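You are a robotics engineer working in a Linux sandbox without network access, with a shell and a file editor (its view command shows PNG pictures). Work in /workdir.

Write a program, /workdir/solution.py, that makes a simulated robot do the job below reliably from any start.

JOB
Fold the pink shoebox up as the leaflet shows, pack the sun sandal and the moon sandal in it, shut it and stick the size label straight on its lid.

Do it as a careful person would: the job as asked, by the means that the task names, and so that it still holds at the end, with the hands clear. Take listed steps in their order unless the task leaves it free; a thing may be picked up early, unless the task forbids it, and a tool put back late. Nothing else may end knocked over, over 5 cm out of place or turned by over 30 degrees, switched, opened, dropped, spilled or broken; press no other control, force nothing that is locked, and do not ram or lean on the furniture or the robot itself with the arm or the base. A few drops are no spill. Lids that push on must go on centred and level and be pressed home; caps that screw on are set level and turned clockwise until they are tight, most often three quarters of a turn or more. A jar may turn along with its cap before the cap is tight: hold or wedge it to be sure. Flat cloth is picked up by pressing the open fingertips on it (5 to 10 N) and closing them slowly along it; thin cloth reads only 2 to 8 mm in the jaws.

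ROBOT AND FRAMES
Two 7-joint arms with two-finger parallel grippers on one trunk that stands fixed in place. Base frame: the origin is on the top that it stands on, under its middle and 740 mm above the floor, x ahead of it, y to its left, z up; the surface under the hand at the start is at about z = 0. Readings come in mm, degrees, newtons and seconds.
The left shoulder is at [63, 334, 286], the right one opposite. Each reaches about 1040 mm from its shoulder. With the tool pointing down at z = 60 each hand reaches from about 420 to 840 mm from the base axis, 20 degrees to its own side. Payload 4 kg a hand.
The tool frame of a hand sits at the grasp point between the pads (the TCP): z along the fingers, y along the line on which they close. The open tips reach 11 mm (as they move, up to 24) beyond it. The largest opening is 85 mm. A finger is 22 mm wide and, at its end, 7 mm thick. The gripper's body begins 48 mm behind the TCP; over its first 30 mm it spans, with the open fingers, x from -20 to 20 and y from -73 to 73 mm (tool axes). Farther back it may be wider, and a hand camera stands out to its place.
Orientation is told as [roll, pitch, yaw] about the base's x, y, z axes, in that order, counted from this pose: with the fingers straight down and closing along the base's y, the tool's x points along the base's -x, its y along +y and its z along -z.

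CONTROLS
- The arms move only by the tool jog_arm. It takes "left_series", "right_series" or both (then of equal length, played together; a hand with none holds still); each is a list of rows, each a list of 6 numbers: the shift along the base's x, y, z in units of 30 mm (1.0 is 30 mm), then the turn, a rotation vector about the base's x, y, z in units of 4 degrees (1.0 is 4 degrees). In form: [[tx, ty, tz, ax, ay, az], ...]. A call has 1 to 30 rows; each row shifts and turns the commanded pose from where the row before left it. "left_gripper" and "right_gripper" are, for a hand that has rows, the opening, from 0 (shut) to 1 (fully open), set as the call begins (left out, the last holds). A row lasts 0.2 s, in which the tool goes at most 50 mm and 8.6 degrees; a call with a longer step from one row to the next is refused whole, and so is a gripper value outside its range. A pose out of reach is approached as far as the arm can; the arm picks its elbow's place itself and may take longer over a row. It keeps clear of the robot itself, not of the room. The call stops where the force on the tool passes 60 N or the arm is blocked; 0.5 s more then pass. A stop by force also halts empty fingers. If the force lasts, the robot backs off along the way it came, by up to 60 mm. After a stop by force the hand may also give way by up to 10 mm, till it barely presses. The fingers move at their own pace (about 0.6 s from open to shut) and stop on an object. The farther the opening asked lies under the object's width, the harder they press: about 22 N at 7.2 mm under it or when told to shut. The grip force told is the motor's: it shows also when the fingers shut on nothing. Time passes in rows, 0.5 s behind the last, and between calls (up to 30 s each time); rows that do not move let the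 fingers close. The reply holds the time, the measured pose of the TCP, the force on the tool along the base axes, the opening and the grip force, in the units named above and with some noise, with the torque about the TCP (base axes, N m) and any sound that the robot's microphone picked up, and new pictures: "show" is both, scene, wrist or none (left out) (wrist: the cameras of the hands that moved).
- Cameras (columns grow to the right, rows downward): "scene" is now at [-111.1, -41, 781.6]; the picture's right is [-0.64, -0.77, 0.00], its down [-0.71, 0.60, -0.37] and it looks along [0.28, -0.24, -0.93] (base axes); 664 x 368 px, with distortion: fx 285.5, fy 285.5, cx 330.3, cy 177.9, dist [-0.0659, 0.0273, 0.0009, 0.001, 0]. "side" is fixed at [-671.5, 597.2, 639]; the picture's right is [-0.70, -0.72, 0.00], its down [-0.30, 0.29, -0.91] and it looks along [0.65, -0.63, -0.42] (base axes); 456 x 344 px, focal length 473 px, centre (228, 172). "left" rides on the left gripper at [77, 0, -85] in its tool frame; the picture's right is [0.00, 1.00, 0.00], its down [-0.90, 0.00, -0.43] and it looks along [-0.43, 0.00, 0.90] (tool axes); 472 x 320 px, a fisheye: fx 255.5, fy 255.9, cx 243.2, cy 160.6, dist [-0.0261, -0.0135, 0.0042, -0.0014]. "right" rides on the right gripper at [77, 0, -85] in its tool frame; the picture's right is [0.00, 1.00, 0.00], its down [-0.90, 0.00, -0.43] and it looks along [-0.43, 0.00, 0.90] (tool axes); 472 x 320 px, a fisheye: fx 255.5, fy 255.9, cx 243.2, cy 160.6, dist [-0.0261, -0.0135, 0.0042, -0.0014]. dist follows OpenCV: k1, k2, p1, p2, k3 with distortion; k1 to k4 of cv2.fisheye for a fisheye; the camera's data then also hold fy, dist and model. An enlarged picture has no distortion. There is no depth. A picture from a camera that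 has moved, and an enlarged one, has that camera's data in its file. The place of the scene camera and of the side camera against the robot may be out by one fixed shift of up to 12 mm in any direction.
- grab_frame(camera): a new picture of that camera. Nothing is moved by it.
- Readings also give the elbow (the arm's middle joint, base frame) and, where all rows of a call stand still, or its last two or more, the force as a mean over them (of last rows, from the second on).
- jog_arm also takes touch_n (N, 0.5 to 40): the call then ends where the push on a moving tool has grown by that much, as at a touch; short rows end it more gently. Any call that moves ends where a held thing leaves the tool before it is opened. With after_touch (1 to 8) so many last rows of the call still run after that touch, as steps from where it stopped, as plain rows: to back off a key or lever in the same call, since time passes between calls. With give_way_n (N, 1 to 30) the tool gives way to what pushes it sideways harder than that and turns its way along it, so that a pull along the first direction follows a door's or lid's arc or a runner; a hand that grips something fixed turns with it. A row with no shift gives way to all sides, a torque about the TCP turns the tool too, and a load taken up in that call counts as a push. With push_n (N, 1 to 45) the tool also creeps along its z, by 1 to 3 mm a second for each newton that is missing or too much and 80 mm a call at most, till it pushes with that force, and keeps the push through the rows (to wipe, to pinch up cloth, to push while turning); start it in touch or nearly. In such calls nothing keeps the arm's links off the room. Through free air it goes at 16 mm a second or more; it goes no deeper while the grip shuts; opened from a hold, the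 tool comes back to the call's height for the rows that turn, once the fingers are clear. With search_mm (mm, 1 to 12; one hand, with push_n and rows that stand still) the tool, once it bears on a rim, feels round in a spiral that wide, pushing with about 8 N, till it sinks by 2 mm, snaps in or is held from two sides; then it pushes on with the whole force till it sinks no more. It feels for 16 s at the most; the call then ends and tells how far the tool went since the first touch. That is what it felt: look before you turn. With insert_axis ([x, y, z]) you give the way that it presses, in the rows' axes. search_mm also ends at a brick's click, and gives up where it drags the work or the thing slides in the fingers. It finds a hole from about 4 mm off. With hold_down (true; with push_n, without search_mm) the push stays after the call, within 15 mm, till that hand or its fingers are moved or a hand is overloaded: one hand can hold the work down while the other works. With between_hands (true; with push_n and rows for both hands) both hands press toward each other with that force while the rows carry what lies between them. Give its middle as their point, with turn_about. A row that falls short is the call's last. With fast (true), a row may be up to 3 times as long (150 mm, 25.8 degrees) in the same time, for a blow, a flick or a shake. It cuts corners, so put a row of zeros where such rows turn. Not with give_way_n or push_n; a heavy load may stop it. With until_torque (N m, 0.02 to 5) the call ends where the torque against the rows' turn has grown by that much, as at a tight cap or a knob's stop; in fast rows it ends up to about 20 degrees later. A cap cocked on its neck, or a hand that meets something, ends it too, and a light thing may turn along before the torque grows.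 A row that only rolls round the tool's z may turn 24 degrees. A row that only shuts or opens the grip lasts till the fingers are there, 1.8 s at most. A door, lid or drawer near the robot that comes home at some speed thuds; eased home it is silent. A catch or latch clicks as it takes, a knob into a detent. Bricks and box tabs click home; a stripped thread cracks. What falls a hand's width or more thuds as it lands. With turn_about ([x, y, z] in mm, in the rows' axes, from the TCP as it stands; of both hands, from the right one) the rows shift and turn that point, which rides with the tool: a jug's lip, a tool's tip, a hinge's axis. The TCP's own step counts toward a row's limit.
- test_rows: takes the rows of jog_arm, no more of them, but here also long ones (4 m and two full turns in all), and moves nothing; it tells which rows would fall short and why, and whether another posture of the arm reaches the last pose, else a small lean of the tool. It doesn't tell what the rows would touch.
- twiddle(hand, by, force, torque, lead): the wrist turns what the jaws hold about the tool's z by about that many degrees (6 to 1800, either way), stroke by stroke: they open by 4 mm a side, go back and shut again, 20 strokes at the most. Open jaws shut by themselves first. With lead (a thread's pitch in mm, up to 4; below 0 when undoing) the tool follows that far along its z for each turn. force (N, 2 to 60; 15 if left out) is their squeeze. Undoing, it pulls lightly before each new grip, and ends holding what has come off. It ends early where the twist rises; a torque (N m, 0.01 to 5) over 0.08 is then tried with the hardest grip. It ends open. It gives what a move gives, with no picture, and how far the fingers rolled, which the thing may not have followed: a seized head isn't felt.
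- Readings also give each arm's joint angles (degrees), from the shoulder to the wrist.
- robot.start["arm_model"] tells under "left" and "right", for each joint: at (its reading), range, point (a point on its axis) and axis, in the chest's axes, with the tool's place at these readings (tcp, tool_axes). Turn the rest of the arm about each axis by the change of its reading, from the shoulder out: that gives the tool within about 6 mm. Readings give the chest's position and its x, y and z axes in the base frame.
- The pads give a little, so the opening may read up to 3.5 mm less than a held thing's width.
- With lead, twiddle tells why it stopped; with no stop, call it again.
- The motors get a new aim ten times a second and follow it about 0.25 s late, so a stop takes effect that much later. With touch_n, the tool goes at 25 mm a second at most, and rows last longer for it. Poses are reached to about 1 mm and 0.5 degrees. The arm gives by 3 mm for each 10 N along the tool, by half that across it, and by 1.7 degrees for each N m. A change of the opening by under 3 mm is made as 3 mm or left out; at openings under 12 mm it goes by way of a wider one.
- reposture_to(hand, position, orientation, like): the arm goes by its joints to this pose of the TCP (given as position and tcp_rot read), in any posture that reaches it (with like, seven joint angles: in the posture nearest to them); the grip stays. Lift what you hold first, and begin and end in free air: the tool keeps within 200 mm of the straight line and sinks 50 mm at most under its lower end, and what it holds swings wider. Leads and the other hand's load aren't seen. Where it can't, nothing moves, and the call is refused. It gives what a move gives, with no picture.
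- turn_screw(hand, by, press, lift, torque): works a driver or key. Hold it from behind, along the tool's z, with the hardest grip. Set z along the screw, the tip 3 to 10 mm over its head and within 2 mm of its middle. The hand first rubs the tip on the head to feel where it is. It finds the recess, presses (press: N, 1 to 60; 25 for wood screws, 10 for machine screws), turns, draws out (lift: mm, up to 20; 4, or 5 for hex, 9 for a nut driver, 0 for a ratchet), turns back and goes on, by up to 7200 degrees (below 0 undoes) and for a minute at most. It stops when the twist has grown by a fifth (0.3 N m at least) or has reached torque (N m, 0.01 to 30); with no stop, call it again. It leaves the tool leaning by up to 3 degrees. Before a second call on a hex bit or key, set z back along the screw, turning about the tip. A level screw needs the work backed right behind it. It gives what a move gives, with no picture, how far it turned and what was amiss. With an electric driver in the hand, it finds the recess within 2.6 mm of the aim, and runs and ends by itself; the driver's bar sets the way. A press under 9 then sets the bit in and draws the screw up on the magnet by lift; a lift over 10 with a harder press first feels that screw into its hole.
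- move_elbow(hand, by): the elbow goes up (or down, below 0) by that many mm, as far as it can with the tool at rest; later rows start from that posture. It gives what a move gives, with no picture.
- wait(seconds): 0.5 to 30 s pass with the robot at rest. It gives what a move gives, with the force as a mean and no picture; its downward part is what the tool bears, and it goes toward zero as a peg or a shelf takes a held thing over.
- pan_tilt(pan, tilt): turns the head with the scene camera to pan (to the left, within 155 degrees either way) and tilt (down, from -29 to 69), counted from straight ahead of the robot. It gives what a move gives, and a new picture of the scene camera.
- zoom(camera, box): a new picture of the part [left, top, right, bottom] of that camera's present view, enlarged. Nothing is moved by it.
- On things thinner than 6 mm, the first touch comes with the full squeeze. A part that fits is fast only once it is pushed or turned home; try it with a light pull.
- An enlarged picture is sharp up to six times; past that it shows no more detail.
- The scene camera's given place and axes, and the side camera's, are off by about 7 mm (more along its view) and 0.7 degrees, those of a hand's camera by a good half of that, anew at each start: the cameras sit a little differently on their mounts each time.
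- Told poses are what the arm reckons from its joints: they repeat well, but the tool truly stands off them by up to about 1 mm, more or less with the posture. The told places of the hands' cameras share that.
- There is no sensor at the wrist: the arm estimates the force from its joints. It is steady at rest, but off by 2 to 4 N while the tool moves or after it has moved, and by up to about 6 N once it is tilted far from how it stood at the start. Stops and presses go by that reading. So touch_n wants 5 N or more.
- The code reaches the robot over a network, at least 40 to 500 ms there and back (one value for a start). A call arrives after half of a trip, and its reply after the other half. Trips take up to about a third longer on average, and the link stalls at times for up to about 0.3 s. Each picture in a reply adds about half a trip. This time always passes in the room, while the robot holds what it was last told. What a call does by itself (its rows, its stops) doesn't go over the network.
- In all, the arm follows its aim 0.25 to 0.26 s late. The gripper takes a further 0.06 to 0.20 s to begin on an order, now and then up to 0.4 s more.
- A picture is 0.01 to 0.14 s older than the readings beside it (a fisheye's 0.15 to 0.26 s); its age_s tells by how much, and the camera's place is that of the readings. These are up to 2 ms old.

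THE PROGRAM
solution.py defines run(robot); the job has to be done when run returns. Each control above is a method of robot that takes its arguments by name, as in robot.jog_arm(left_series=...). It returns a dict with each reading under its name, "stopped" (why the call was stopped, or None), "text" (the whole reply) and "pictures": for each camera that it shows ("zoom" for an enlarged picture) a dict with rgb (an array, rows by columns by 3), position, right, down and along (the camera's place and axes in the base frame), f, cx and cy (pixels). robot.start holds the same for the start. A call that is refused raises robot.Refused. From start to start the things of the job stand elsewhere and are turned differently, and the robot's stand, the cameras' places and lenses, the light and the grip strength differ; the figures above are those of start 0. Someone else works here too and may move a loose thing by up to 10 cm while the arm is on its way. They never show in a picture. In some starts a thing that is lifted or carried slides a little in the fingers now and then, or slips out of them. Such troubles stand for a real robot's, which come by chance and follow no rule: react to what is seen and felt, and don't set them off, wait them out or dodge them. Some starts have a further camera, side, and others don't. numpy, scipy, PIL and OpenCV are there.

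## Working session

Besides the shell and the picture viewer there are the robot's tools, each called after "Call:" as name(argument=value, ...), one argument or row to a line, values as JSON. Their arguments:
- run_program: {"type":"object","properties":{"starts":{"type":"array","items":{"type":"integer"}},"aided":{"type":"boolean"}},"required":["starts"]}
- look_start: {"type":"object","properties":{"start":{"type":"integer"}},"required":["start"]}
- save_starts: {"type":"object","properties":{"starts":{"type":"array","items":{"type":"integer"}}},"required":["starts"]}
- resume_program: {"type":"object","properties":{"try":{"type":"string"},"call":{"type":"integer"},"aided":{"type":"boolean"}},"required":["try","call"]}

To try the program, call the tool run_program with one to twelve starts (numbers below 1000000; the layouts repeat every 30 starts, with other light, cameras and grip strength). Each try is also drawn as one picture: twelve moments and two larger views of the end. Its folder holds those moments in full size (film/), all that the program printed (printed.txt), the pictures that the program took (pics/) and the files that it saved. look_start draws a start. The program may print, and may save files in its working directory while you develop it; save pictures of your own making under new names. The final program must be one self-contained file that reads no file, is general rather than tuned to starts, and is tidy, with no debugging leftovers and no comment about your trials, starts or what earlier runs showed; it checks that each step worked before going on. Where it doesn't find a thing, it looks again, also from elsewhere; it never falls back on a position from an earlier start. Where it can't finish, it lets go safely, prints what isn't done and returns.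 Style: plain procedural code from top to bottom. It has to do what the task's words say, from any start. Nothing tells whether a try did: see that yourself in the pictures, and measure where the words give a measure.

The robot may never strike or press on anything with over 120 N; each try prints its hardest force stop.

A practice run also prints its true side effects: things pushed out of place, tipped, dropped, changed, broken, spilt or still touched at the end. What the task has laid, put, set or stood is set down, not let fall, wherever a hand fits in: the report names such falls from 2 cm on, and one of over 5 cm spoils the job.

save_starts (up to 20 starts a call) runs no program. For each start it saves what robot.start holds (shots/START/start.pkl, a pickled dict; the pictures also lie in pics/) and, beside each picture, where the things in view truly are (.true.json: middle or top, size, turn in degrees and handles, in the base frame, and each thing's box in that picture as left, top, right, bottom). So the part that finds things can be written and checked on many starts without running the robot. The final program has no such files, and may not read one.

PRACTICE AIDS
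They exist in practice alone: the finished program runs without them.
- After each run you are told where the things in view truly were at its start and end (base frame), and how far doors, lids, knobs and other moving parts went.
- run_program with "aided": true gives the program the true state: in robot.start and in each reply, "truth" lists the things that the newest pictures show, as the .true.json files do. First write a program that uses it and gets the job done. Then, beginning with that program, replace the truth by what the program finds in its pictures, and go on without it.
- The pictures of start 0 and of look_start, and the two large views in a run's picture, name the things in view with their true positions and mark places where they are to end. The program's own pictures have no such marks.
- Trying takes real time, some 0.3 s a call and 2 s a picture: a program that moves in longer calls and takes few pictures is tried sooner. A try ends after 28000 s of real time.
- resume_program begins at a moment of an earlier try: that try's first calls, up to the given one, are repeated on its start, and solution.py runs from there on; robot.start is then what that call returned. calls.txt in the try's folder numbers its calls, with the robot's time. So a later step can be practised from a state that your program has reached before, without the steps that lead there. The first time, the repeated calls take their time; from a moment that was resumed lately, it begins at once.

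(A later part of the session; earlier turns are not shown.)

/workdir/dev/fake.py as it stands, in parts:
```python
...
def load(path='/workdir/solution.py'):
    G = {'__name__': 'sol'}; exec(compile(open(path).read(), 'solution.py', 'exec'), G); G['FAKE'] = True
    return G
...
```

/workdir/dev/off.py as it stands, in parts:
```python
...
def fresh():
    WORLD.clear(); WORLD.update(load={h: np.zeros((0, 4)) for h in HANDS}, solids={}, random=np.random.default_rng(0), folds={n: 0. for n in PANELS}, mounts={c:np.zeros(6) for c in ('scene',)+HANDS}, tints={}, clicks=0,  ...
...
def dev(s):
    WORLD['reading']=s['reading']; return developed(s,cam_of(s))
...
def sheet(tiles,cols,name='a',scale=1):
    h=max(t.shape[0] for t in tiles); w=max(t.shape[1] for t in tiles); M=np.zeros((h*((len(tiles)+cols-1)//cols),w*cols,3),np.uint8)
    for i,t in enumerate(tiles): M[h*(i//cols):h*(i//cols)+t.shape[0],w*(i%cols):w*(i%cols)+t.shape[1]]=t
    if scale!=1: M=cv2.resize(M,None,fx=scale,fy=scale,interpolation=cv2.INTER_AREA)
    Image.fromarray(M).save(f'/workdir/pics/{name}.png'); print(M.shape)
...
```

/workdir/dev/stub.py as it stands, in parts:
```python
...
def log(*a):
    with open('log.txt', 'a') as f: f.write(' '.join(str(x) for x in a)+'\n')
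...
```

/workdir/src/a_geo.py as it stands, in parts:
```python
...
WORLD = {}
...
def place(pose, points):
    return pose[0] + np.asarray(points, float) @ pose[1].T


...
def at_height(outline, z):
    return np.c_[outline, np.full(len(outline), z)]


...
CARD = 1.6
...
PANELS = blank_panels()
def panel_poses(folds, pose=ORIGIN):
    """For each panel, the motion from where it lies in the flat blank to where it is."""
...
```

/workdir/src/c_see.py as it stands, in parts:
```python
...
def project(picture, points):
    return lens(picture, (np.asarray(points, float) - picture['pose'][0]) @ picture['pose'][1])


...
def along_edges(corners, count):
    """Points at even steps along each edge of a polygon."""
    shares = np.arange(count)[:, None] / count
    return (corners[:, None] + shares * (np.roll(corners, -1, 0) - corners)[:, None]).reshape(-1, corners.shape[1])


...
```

Call:
run_program(
  starts=[5,0],
  aided=true,
)

```text
start 5: the program ran to its end; ended at 887 s after 432 calls; force stops 0; side effects: tb moon is still touched; picture: runs/059_start5/film.png
truly, at the start (base frame, mm): pink shoebox middle [270.0, -400.0, 1.0], turned -24.0 degrees; sun sandal middle [291.0, -60.0, 14.0], turned 99.0 degrees; pink shoebox inside top [271.0, -396.0, 2.0], turned -24.0 degrees; moon sandal middle [152.0, -174.0, 14.0], turned -40.0 degrees; size label middle [596.0, -519.0, 75.0], turned -71.0 degrees; leaflet middle [611.0, -85.0, 133.0], turned -48.0 degrees; pink shoebox tuck flap middle [383.0, -148.0, 1.0], turned to -0.0 degrees (shut 90.0, open 0.0); pink shoebox lid middle [346.0, -229.0, 1.0], turned to 0.0 degrees (shut 90.0, open 0.0); pink shoebox right lid wing middle [443.0, -272.0, 1.0], turned to 0.0 degrees (shut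 90.0, open 0.0); pink shoebox left lid wing middle [250.0, -185.0, 1.0], turned to 0.0 degrees (shut 90.0, open 0.0); pink shoebox right wall top middle [414.0, -465.0, 1.0], turned to 0.0 degrees (shut 90.0, open 0.0); pink shoebox right inner wall middle [447.0, -480.0, 1.0], turned to 0.0 degrees (shut 90.0, open 0.0); pink shoebox right outer wall middle [381.0, -450.0, 1.0], turned to -0.0 degrees (shut 90.0, open 0.0); pink shoebox right back ear middle [410.0, -362.0, 1.0], turned to 0.0 degrees (shut 90.0, open 0.0); pink shoebox right front ear middle [335.0, -530.0, 1.0], turned to -0.0 degrees (shut 90.0, open 0.0); pink shoebox back wall middle [308.0, -314.0, 1.0], turned to -0.0 degrees (shut 90.0, open 0.0)
truly, at the end (base frame, mm): pink shoebox middle [355.0, -270.0, 1.0], turned -62.0 degrees; sun sandal middle [363.0, -264.0, 16.0], turned -143.0 degrees; pink shoebox inside top [358.0, -268.0, 2.0], turned -62.0 degrees; moon sandal middle [-311.0, 190.0, 84.0], turned 48.0 degrees; size label middle [596.0, -519.0, 75.0], turned -71.0 degrees; orange t-shirt middle [-105.0, 183.0, 26.0], its own corners (two of the hem, then the upper outer ends) [[-87.0, 190.0, 1.0], [-153.0, 207.0, 1.0], [-194.0, 218.0, 5.0], [-7.0, 179.0, 1.0]], the middle of its top edge [-187.0, 264.0, 1.0], 24% lying open; folded t-shirt middle [-470.0, 442.0, 31.0], turned -44.0 degrees; folded t-shirt middle [-479.0, 442.0, 52.0], turned -45.0 degrees; pink shoebox right wall top middle [395.0, -346.0, 69.0], turned to 94.8 degrees (shut 90.0, open 0.0); folded t-shirt middle [-471.0, 447.0, 10.0], turned -46.0 degrees; pink shoebox right lid wing middle [502.0, -311.0, 102.0], turned to -1.1 degrees (shut 90.0, open 0.0); pink shoebox tuck flap middle [498.0, -193.0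, 165.0], turned to 48.5 degrees (shut 90.0, open 0.0); pink shoebox right front ear middle [365.0, -361.0, 34.0], turned to 89.5 degrees (shut 90.0, open 0.0); pink shoebox right outer wall middle [396.0, -348.0, 35.0], turned to 89.6 degrees (shut 90.0, open 0.0); pink shoebox right inner wall middle [394.0, -343.0, 35.0], turned to 84.6 degrees (shut 90.0, open 0.0); pink shoebox right back ear middle [425.0, -330.0, 34.0], turned to 89.5 degrees (shut 90.0, open 0.0)
truly, parts that move: pink shoebox tuck flap turns from 90 (shut) to 0 (open) degrees: -0 at the start, -0 to 142.3 on the way, 48.5 at the end; pink shoebox lid turns from 90 (shut) to 0 (open) degrees: 0 at the start, -89.8 to 7.3 on the way, -55.6 at the end; pink shoebox right lid wing turns from 90 (shut) to 0 (open) degrees: 0 at the start, -1.6 to 0.4 on the way, -1.1 at the end; pink shoebox left lid wing turns from 90 (shut) to 0 (open) degrees: 0 at the start, -1.5 to 0.3 on the way, -1.2 at the end; pink shoebox right wall top turns from 90 (shut) to 0 (open) degrees: 0 at the start, -0.3 to 96.1 on the way, 94.8 at the end; pink shoebox right inner wall turns from 90 (shut) to 0 (open) degrees: 0 at the start, 0 to 139.9 on the way, 84.6 at the end; pink shoebox right outer wall turns from 90 (shut) to 0 (open) degrees: -0 at the start, -0.1 to 90.4 on the way, 89.6 at the end; pink shoebox right back ear turns from 90 (shut) to 0 (open) degrees: 0 at the start, -4.5 to 148 on the way, 89.5 at the end

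start 0: the program ran to its end; ended at 1327 s after 680 calls; force stops 0; side effects: tb box front is still touched; tb moon is still touched; picture: runs/059_start0/film.png
truly, at the start (base frame, mm): pink shoebox middle [16.0, -159.0, 1.0], turned -90.0 degrees; sun sandal middle [286.0, 121.0, 14.0], turned 87.0 degrees; pink shoebox inside top [20.0, -159.0, 2.0], turned -90.0 degrees; moon sandal middle [219.0, 12.0, 14.0], turned 88.0 degrees; size label middle [193.0, -541.0, 75.0], turned -59.0 degrees; leaflet middle [510.0, -146.0, 133.0], turned -89.0 degrees; pink shoebox tuck flap middle [293.0, -159.0, 1.0], turned to -0.0 degrees (shut 90.0, open 0.0); pink shoebox left lid wing middle [204.0, -53.0, 1.0], turned to 0.0 degrees (shut 90.0, open 0.0); pink shoebox lid middle [203.0, -159.0, 1.0], turned to -0.0 degrees (shut 90.0, open 0.0); label feeder middle [224.0, -522.0, 38.0], turned -59.0 degrees; pink shoebox left back ear middle [109.0, -46.0, 1.0], turned to 0.0 degrees (shut 90.0, open 0.0); pink shoebox right lid wing middle [204.0, -265.0, 1.0], turned to 0.0 degrees (shut 90.0, open 0.0); pink shoebox back wall middle [110.0, -159.0, 1.0], turned to -0.0 degrees (shut 90.0, open 0.0); sample box lid middle [353.0, -825.0, 16.0], turned 0.0 degrees; pink shoebox right back ear middle [109.0, -272.0, 1.0], turned to 0.0 degrees (shut 90.0, open 0.0); pink shoebox left outer wall middle [16.0, -36.0, 1.0], turned to -0.0 degrees (shut 90.0, open 0.0)
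truly, at the end (base frame, mm): pink shoebox middle [-174.0, -688.0, 220.0], turned -3.0 degrees; sun sandal middle [-153.0, -651.0, 218.0], turned -92.0 degrees; pink shoebox inside top [-174.0, -684.0, 219.0], turned -3.0 degrees; moon sandal middle [-180.0, -719.0, 266.0], turned 158.0 degrees; size label middle [193.0, -541.0, 75.0], turned -59.0 degrees; pink shoebox left front ear middle [-254.0, -703.0, 275.0], turned to 89.5 degrees (shut 90.0, open 0.0); pink shoebox front wall middle [-169.0, -733.0, 273.0], turned to 88.3 degrees (shut 90.0, open 0.0); pink shoebox left inner wall middle [-251.0, -671.0, 263.0], turned to 85.9 degrees (shut 90.0, open 0.0); pink shoebox left outer wall middle [-256.0, -671.0, 264.0], turned to 89.6 degrees (shut 90.0, open 0.0); pink shoebox left wall top middle [-249.0, -659.0, 295.0], turned to 93.5 degrees (shut 90.0, open 0.0); pink shoebox left back ear middle [-254.0, -640.0, 250.0], turned to 89.5 degrees (shut 90.0, open 0.0); pink shoebox back wall middle [-169.0, -620.0, 229.0], turned to 89.6 degrees (shut 90.0, open 0.0); pink shoebox right front ear middle [-84.0, -712.0, 250.0], turned to 89.5 degrees (shut 90.0, open 0.0); pink shoebox right inner wall middle [-86.0, -680.0, 239.0], turned to 93.2 degrees (shut 90.0, open 0.0); pink shoebox right wall top middle [-78.0, -668.0, 270.0], turned to 87.0 degrees (shut 90.0, open 0.0); pink shoebox right outer wall middle [-81.0, -681.0, 238.0], turned to 89.6 degrees (shut 90.0, open 0.0)
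truly, parts that move: pink shoebox tuck flap turns from 90 (shut) to 0 (open) degrees: -0 at the start, -0 to 143.8 on the way, 48.6 at the end; pink shoebox left lid wing turns from 90 (shut) to 0 (open) degrees: 0 at the start, -1.5 to 0.2 on the way, -1.3 at the end; pink shoebox lid turns from 90 (shut) to 0 (open) degrees: -0 at the start, -88.7 to 6.6 on the way, -51.9 at the end; pink shoebox left back ear turns from 90 (shut) to 0 (open) degrees: 0 at the start, -3.6 to 149 on the way, 89.5 at the end; pink shoebox right lid wing turns from 90 (shut) to 0 (open) degrees: 0 at the start, -1.6 to 0.4 on the way, -1.4 at the end; pink shoebox back wall turns from 90 (shut) to 0 (open) degrees: -0 at the start, -0.1 to 139.2 on the way, 89.6 at the end; pink shoebox right back ear turns from 90 (shut) to 0 (open) degrees: 0 at the start, -3.3 to 147.8 on the way, 89.5 at the end; pink shoebox left outer wall turns from 90 (shut) to 0 (open) degrees: -0 at the start, -0 to 90.5 on the way, 89.6 at the end
```

```bash
cd /workdir; cut -c1-170 runs/059_start5/log.txt | sed 's/| err.*//' 
```

```text
   guess shoebox [270,-400,-24] ('true', '[270,-400,1,-24,0]') False
   find1 shoebox [270,-400,-24] ('true', '[270,-400,1,-24,0]') False
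   blank2 [270,-400,-24]   
   guess size label [590,-520,-70] ('true', '[596,-519,75,-71,0]') False
   find3 size label [596,-516,-70] ('true', '[596,-519,75,-71,0]') False
   guess sun sandal [290,-65,4] ('true', '[291,-60,14,189,0]') ('inbox', '[-121,319,14]')
   find4 sun sandal [292,-65,6] ('true', '[291,-60,14,189,0]') ('inbox', '[-121,319,14]')
   guess moon sandal [160,-175,52] ('true', '[152,-174,14,50,0]') ('inbox', '[-200,158,14]')
   find5 moon sandal [152,-177,48] ('true', '[152,-174,14,50,0]') ('inbox', '[-200,158,14]')
== tuck_lift #42 t110 real80 cpu15
   plan_spots [[335,-314,12],[341,-273,-63],[298,-477,-27]]
  ready 6 [('l', 10, 65, (0, 0)), ('r', 0, 0, None)]
   find6 sun sandal [292,-61,6] ('true', '[291,-60,14,189,0]') ('inbox', '[-121,319,14]')
  ready 6 [('l', 11, 38, (0, 0)), ('r', 0, 0, None)]
   find7 sun sandal [353,155,148] ('true', '[353,155,14,-29,0]') ('inbox', '[-152,540,14]')
  ready 6 [('l', 9, 49, (180, 0)), ('r', 0, 0, None)]
   find8 moon sandal [154,-177,48] ('true', '[152,-174,14,50,0]') ('inbox', '[-200,158,14]')
   REFUSED reposture_to it found no way there; nothing moved
  ready 6 [('l', 24, 41, (180, 0)), ('r', 0, 0, None)]
   find9 moon sandal [-306,190,138] ('true', '[-311,190,14,138,0]') ('inbox', '[-772,299,14]')
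   slide_box (False, '[[270,-400,-24],[335,-314,12]]')
  ready 12 [('r', 19, 38, (array([195. , -25. ,   1.6]), 1, -15, -30)), ('l', 0, 0, None)]
   look10 [270,-400,-24]   
   look11 [357,-318,0]   
   drag_box (True, '[335,-314,12]')
   slide_box (False, '[[357,-318,0],[335,-314,12]]')
  ready 13 [('r', 7, 51, (array([-55. , 280. ,   1.6]), 1, -15, 0)), ('l', 0, 0, None)]
   look12 [357,-318,0]   
   look13 [328,-315,9]   
   drag_box (True, '[335,-314,12]')
  ready 24 [('l', 20, 49, (1, -12)), ('r', 11, 47, ((0, 150), 90, -40))]
   look14 [328,-315,9]   
   look15 [329,-317,9]  tuck=79 
== back_wall #116 t281 real236 cpu35
  ready 6 [('l', 16, 44, (-1, -15, 30)), ('r', 6, 37, ((0, -28), 90, -15))]
   look16 [329,-317,9]   
   look17 [330,-321,10]  back=67 lid=-46 tuck=50 
== front_wall #140 t338 real300 cpu37
  ready 9 [('r', 13, 39, (1, 12)), ('l', 30, 14, ((0, 35), 90, 28))]
   look18 [330,-321,10]   
   look19 [331,-320,11]  front=93 back=64 fe+=-30 fe-=-30 
== earfr1 #157 t373 real336 cpu38
  ready 11 [('r', 12, 37, (1, 0)), ('l', 10, 34, ((-125, 0), 60, 28))]
   look20 [331,-320,11]   
   look21 [331,-320,12]  front=88 fe+=84 
== earba1 #177 t409 real373 cpu40
  ready 9 [('l', 11, 34, (-1, 0)), ('r', 19, 29, ((-125, 0), 120, -28))]
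   look22 [331,-320,12]   
   look23 [331,-319,12]  lid=-50 be+=84 
== earfr-1 #202 t465 real420 cpu42
   plan_spots [[325,-275,-60],[354,-296,-58]]
  ready 6 [('r', 7, 85, 1), ('l', 21, 0, None)]
   look24 [331,-319,12]   
   look25 [326,-277,-60]   
   slide_box (True, '[[331,-319,12],[325,-275,-60]]')
  ready 8 [('l', 4, 37, (-1, 0)), ('r', 6, 36, ((125, 0), 180, -15))]
   look26 [326,-277,-60]   
   look27 [326,-277,-61]  fe-=84 
== earba-1 #235 t526 real484 cpu50
  ready 6 [('l', 2, 36, (1, 0)), ('r', 5, 36, ((125, 0), 180, -15))]
   look28 [326,-277,-61]   
   look29 [326,-277,-61]  back=67 be-=84 
== side_crease1 #253 t555 real516 cpu51
  ready 26 [('r', 17, 18, (1, 0)), ('l', 20, 25, ((-40, 0), 0, -15))]
   look30 [326,-277,-61]   
   look31 [326,-276,-60]  o+=44 i+=67 
== side_roll1 #278 t602 real567 cpu53
  ready 13 [('r', 25, 30, (-1, 0, 42, -1)), ('l', 5, 43, (-1, 0))]
   look32 [326,-276,-60]   
   STOP #297 stopped in row 3 (right hand): the held thing left the tool; the commanded pose is now the measured one
      heard: click, click
   pressed r e[0,0,0] F[-5,-7,41] o6.9
   opened r e[0,0,0] F[-4,-8,39] o12.91
   look33 [327,-276,-60]  back=91 lid=-56 fe+=90 be+=90 o+=90 r+=95 i+=84 
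== side_crease-1 #305 t651 real616 cpu54
  ready 22 [('l', 9, 46, (1, 0)), ('r', 23, 20, ((40, 0), 180, -15))]
   look34 [327,-276,-60]   
   look35 [333,-282,-59]  be-=89 o-=41 i-=63 
== side_roll-1 #331 t702 real671 cpu56
  ready 7 [('l', 35, 19, (1, 12, 36, -1)), ('r', 3, 72, ((86, 0, 69.7), 180, -15))]
   look36 [333,-282,-59]  be-=86 
   pressed l e[0,0,0] F[-10,3,41] o9.2
   opened l e[-2,0,2] F[0,-1,2] o13.11
   pressed l e[0,0,0] F[-16,1,46] o9.9
   opened l e[0,0,1] F[0,-1,1] o12.91
   STOP #352 stopped in row 1 (left hand): the held thing left the tool; the commanded pose is now the measured one
   pressed l e[0,0,0] F[-16,2,45] o9.7
   opened l e[-1,1,1] F[1,-1,0] o13.61
   draw_back left
   draw_back right
   look37 [332,-282,-59]  o-=51 r-=40 i-=73 
== side_roll-1 #362 t760 real747 cpu57
  ready 8 [('l', 37, 18, (1, 12, 36, -1)), ('r', 2, 72, ((86, 0, 69.7), 180, -15))]
   look38 [334,-284,-59]  o-=45 
   pressed l e[0,0,0] F[-13,3,41] o8.7
   opened l e[-1,0,1] F[0,-1,1] o13.11
   pressed l e[0,0,0] F[-15,2,45] o9.7
   opened l e[-1,0,2] F[0,-2,1] o13.61
      heard: click, click
   pressed l e[0,0,0] F[-17,0,45] o8.7
   opened l e[-1,0,1] F[0,-1,1] o12.42
   draw_back left
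   draw_back right
   look39 [333,-282,-59]  fe-=90 be-=90 o-=90 r-=92 i-=87 
== packsu #393 t812 real820 cpu59
  ready 6 [('l', 9, 35, (0, 0)), ('r', 3, 0, None)]
   find40 sun sandal [351,155,148] ('true', '[353,155,14,-29,0]') ('inbox', '[-363,244,14]')
  ready 8 [('l', 35, 68, (0, 0)), ('r', 4, 0, None)]
   look41 [333,-282,-59]   
   find42 sun sandal [331,-280,122] ('true', '[333,-283,16,-56,0]') ('inbox', '[1,-1,16]')
== nudge #409 t841 real848 cpu60
  ready 6 [('l', 4, 34, (1, -12, 0)), ('r', 0, 0, None)]
   look43 [333,-282,-59]   
   look44 [355,-270,-62]   
== packmo #419 t855 real863 cpu61
  ready 5 [('l', 18, 39, (0, 0)), ('r', 0, 0, None)]
   find45 moon sandal [-310,190,138] ('true', '[-311,190,14,138,0]') ('inbox', '[-720,-371,14]')
ution.py", line 1839, in pack
    carry(name, found, True)
    ~~~~~^^^^^^^^^^^^^^^^^^^
  File "solution.py", line 1796, in carry
    put = get_ready(pairings([put for _, put, _ in found if put['take'] is take], frame=frame, card=[]))[0]
          ~~~~~~~~~^^^^^^^^^^^^^^^^^^^^^^^^^^^^^^^^^^^^^^^^^^^^^^^^^^^^^^^^^^^^^^^^^^^^^^^^^^^^^^^^^^^^^
  File "solution.py", line 2097, in get_ready
    w, h = _get_ready(found)
           ~~~~~~~~~~^^^^^^^
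  File "solution.py", line 583, in get_ready
    raise RuntimeError('the hands find no way to the work')
RuntimeError: the hands find no way to the work
```

```bash
cd /workdir && cat > lg.sh <<'EOF'
#!/bin/bash
# ./lg.sh run [from-pattern] : condensed log
sed -n "/${2:-.}/,\$p" /workdir/runs/$1/log.txt | sed "s/| err \[ *-\?0\. *-\?0\. *-\?0\. *\]//; s/array(//; s/('true', /T/; s/('inbox', /B/; s/[ ']*False$//; s/'//g; s/, /,/g; s/  */ /g" | grep -v '^ look[0-9]* \[[-0-9,]*\] *$' | cut -c1-${3:-150}
EOF
chmod +x lg.sh; ./lg.sh 059_start0 | grep -v -e 'ready' -e guess -e 'slide_box (False' | sed 's/| err.*//' | grep -v '^ look[0-9]* \[[-0-9,]*\] *$'
```

```text
 find1 shoebox [10,-160,-90] T[16,-159,1,-90,0])
 blank2 [16,-159,-90] 
 find3 size label [192,-539,-58] T[193,-541,75,-59,0])
 find4 sun sandal [289,119,-2] T[286,121,14,177,0]) B[-280,270,14])
 find5 moon sandal [218,11,0] T[219,12,14,178,0]) B[-171,203,14])
== tuck_lift #36 t86 real67 cpu12
 plan_spots [[205,126,-58],[201,120,-80],[390,313,-104],[199,176,-138],[265,-198,-160]]
 find6 sun sandal [285,121,-2] T[286,121,14,177,0]) B[-280,270,14])
 find7 sun sandal [446,-546,14] T[448,-545,14,196,0]) B[386,432,14])
 find8 moon sandal [220,11,0] T[219,12,14,178,0]) B[-171,203,14])
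 STOP #60 stopped (left hand): the held thing left the tool; the commanded pose is now the measured one
 heard: thud
 find9 moon sandal None T[233,726,14,63,0]) B[-885,217,14])
 find10 moon sandal [237,724,66] T[233,726,14,63,0]) B[-885,217,14])
 drag_box (True,[96,41,-70])
 drag_box (True,[164,90,-56])
 drag_box (True,[161,129,-63])
 look18 [161,113,-63] tuck=80 
== back_wall #125 t256 real232 cpu34
 plan_spots [[201,93,-43],[231,118,-75],[408,320,-108]]
 slide_box (True,[[161,113,-63],[201,93,-43]])
 look22 [198,91,-43] back=67 lid=-46 tuck=50 
== front_wall #160 t337 real320 cpu44
 plan_spots [[218,171,-33],[380,346,-111]]
 look24 [201,134,-44] back=60 lid=-50 
 drag_box (True,[198,151,-43])
 drag_box (True,[218,171,-33])
 look28 [221,177,-41] front=92 back=55 fe+=-29 fe-=-29 
== back_wall #201 t416 real407 cpu58
 plan_spots [[184,119,-37],[375,312,-108]]
 slide_box (True,[[221,177,-41],[184,119,-37]])
 look32 [184,120,-37] back=66 lid=-46 lid-6
== earfr1 #237 t497 real501 cpu68
 look34 [184,122,-36] front=86 fe+=83 
== earba1 #256 t539 real541 cpu70
 look36 [184,122,-36] lid=-50 be+=84 
== earfr-1 #276 t576 real578 cpu72
 plan_spots [[358,306,-130],[419,273,-91],[323,243,-89]]
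 look38 [129,18,-50] front=89 back=59 
 drag_box (True,[204,122,-116])
 drag_box (True,[209,138,-130])
 drag_box (True,[197,156,-136])
 slide_box (True,[[104,117,-58],[204,137,-128],[264,237,-148],[284,257,-138],[344,317,-138],[364,317,-128],[358,306,-130]])
 slide_box (True,[[232,184,-138],[252,224,-148],[292,284,-148],[332,304,-138],[352,304,-128],[358,306,-130]])
 look48 [358,308,-130] fe-=84 
== earba-1 #372 t748 real773 cpu87
 look50 [360,309,-131] back=67 be-=85 
== side_crease1 #390 t777 real815 cpu88
 look52 [369,317,-131] front=85 back=63 o+=39 i+=61 
== side_roll1 #415 t831 real883 cpu90
 STOP #427 stopped in row 3 (right hand): the held thing left the tool; the commanded pose is now the measured one
 STOP #431 stopped in row 3 (right hand): the held thing left the tool; the commanded pose is now the measured one
 pressed r e[0,0,0] F[10,5,40] o9.6
 opened r e[1,-1,2] F[0,0,2] o13.70
 pressed r e[0,0,0] F[16,6,46] o10.0
 opened r e[1,-1,1] F[-1,0,0] o12.70
 pressed r e[0,0,0] F[14,6,46] o9.6
 opened r e[1,0,1] F[0,1,0] o13.30
 draw_back right
 draw_back left
 look54 [371,310,-127] back=68 lid=-55 o+=50 r+=40 i+=70 be-=80 
== side_roll1 #449 t892 real960 cpu91
 heard: click,click
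 pressed r e[0,0,0] F[9,5,40] o8.5
 opened r e[0,0,1] F[0,0,1] o13.31
 draw_back right
 draw_back left
 look56 [371,311,-128] back=91 fe+=90 be+=90 o+=90 r+=88 i+=92 
== side_crease-1 #472 t937 real1013 cpu92
 look58 [372,312,-128] back=88 be-=85 o-=45 i-=68 
== side_roll-1 #494 t981 real1074 cpu94
 STOP #509 stopped in row 3 (left hand): the held thing left the tool; the commanded pose is now the measured one
 heard: click,click
 pressed l e[0,0,0] F[4,-5,40] o7.2
 opened l e[1,0,1] F[-1,0,0] o13.32
 look60 [372,314,-128] front=89 fe-=90 be-=90 o-=90 r-=94 i-=85 
== packsu #516 t1021 real1125 cpu95
 plan_spots [[232,89,-78]]
 slide_box (True,[[372,314,-128],[232,89,-78]])
 find63 sun sandal [448,-546,12] T[448,-545,14,196,0]) B[665,79,14])
 find65 sun sandal [231,91,104] T[229,90,16,-74,0]) B[-1,-2,16])
== nudge #548 t1080 real1185 cpu102
== packmo #558 t1093 real1198 cpu103
 find68 moon sandal [239,728,66] T[233,726,14,63,0]) B[-622,101,14])
 find70 moon sandal [189,110,104] T[218,96,25,89,97]) B[-9,-46,25])
== packmo #576 t1124 real1226 cpu104
 plan_spots [[236,102,-92],[265,239,-36]]
 find71 moon sandal [235,190,56] T[218,96,25,89,97]) B[-9,-46,25])
 find72 moon sandal [237,194,56] T[218,96,25,89,97]) B[-9,-46,25])
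 find73 moon sandal [243,94,140] T[218,96,25,89,97]) B[-9,-46,25])
 find74 moon sandal [243,96,140] T[218,96,25,89,97]) B[-9,-46,25])
 find75 moon sandal [201,102,100] T[218,96,25,89,97]) B[-9,-46,25])
 find76 moon sandal [201,102,100] T[218,96,25,89,97]) B[-9,-46,25])
 find77 moon sandal [229,106,94] T[218,96,25,89,97]) B[-9,-46,25])
 find78 moon sandal [231,102,94] T[218,96,25,89,97]) B[-9,-46,25])
 slide_box (True,[[265,97,-78],[236,102,-92]])
 plan_spots [[263,211,-97],[342,197,-44]]
 slide_box (True,[[237,102,-92],[263,211,-97]])
 find83 moon sandal [255,244,162] T[228,237,25,70,97]) B[-12,-38,25])
 find84 moon sandal [227,286,76] T[228,237,25,70,97]) B[-12,-38,25])
== packmo #625 t1212 real1321 cpu121
 plan_spots [[242,122,-86],[377,209,-28]]
 find85 moon sandal [235,238,78] T[228,237,25,70,97]) B[-12,-38,25])
 find86 moon sandal [235,238,78] T[228,237,25,70,97]) B[-12,-38,25])
 find87 moon sandal [223,234,80] T[228,237,25,70,97]) B[-12,-38,25])
 find88 moon sandal [223,232,76] T[222,236,89,69,96]) B[-10,-43,89])
 find89 moon sandal [223,216,72] T[218,208,110,155,92]) B[18,-44,110])
 find90 moon sandal [227,242,72] T[220,209,89,62,95]) B[17,-42,89])
 find91 moon sandal [227,252,78] T[217,212,107,60,95]) B[15,-46,107])
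 find92 moon sandal None T[221,218,78,155,92]) B[8,-42,78])
ls
 lay_aside(name,(centres[low] * (1,1,0),radii[low]))
 ~~~~~~~~~^^^^^^^^^^^^^^^^^^^^^^^^^^^^^^^^^^^^^^^^^^^^^^
 File "solution.py",line 1824,in lay_aside
 seek(name)
 ~~~~^^^^^^
 File "solution.py",line 971,in seek
 note_thing(name,search(name,look_over(last,300) + [head_picture(pan,62) for pan in (-90,0,90)]))
 ~~~~~~^^^^^^^^^^^^^^^^^^^^^^^^^^^^^^^^^^^^^^^^^^^^^^^^^^^^^^^^^^^^^^^^^^^^^^^^^^^^^^
 File "solution.py",line 963,in search
 raise RuntimeError(fthe {name} is not to be found)
RuntimeError: the moon sandal is not to be found
```

View /workdir/runs/059_start0/film.png

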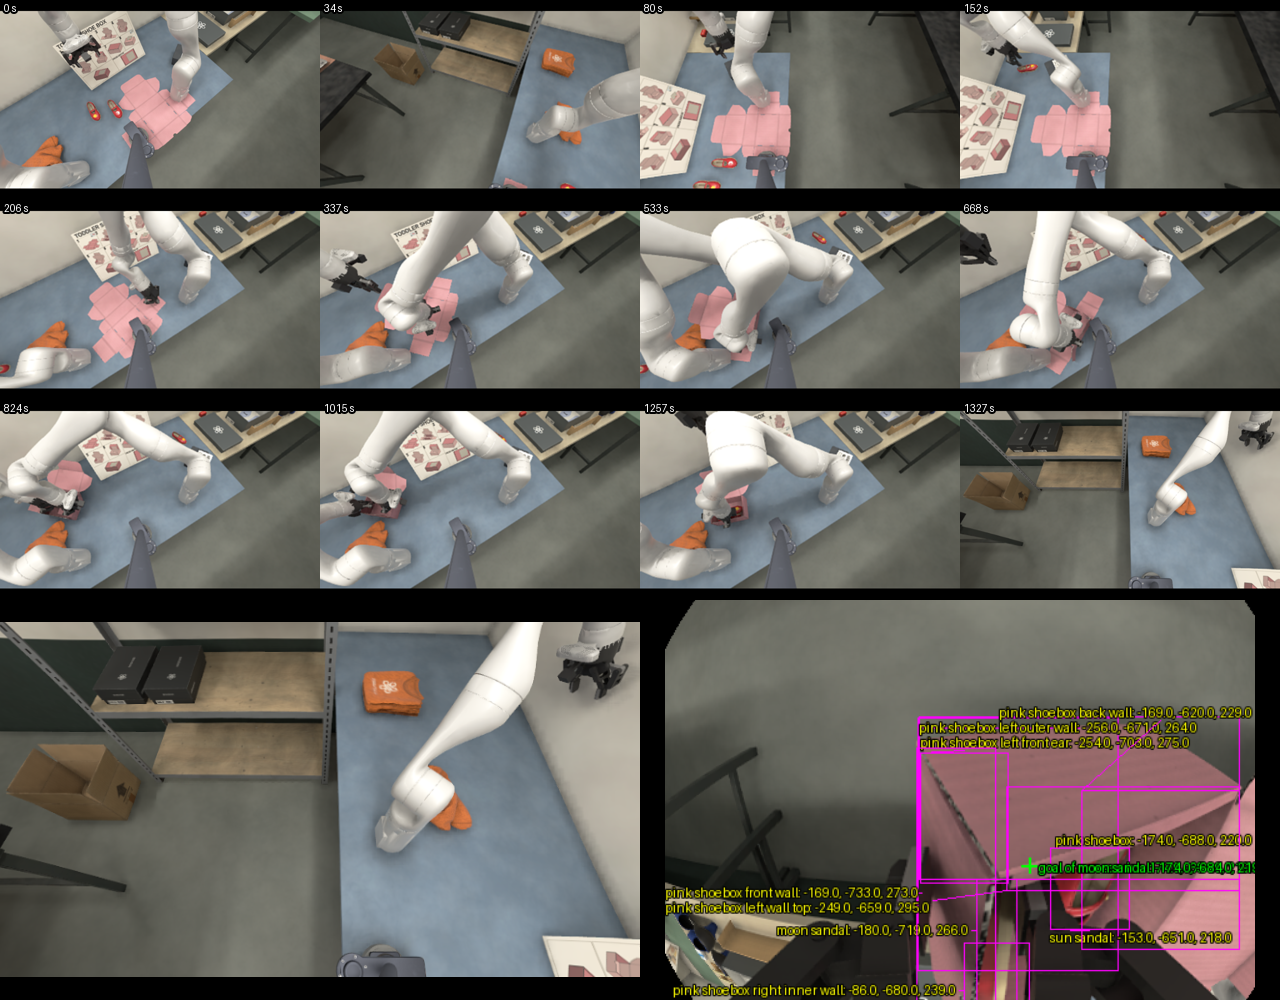

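```bash
cd /workdir && cat >> dev/off.py <<'EOF'

def look(run,i):
    L=pickle.load(open(f'/workdir/runs/{run}/look{i:03d}.pkl','rb'))
    m=WORLD.get('mounts') if WORLD.get('run')==run else None
    fresh(); WORLD.update({k:v for k,v in L['W'].items() if v is not None}); WORLD['run']=run
    if m: WORLD['mounts']=m
    P=[]
    for s in L['pictures']: WORLD['load']=s['load']; P.append(dev(s))
    return L,P
def overlay(p,box,folds,col=(0,255,0),im=None):
    im=p['rgb'].copy() if im is None else im
    for n,pose in panel_poses(folds,box).items():
        pts=place(pose,at_height(along_edges(PANELS[n][3],6),CARD/2)); ok=(pts-p['pose'][0])@p['pose'][1][:,2]>10
        for q in project(p,pts[ok]): cv2.circle(im,tuple(np.clip(q,-9,2000).round().astype(int).tolist()),0,col,-1)
    return im
EOF
cat > dev/t8.py <<'EOF'
exec(open('dev/off.py').read())
tiles=[]
for i in map(int,sys.argv[2:]):
    L,P=look(sys.argv[1],i)
    for p in P:
        im=p['rgb'].copy(); im[~p['clear']]//=2; tiles.append(cv2.resize(im,(472,263)) if p['camera']=='scene' else im)
sheet(tiles,3)
EOF
python3 dev/t8.py 059_start5 19 26 31 37
```

```text
(1280, 1416, 3)
```

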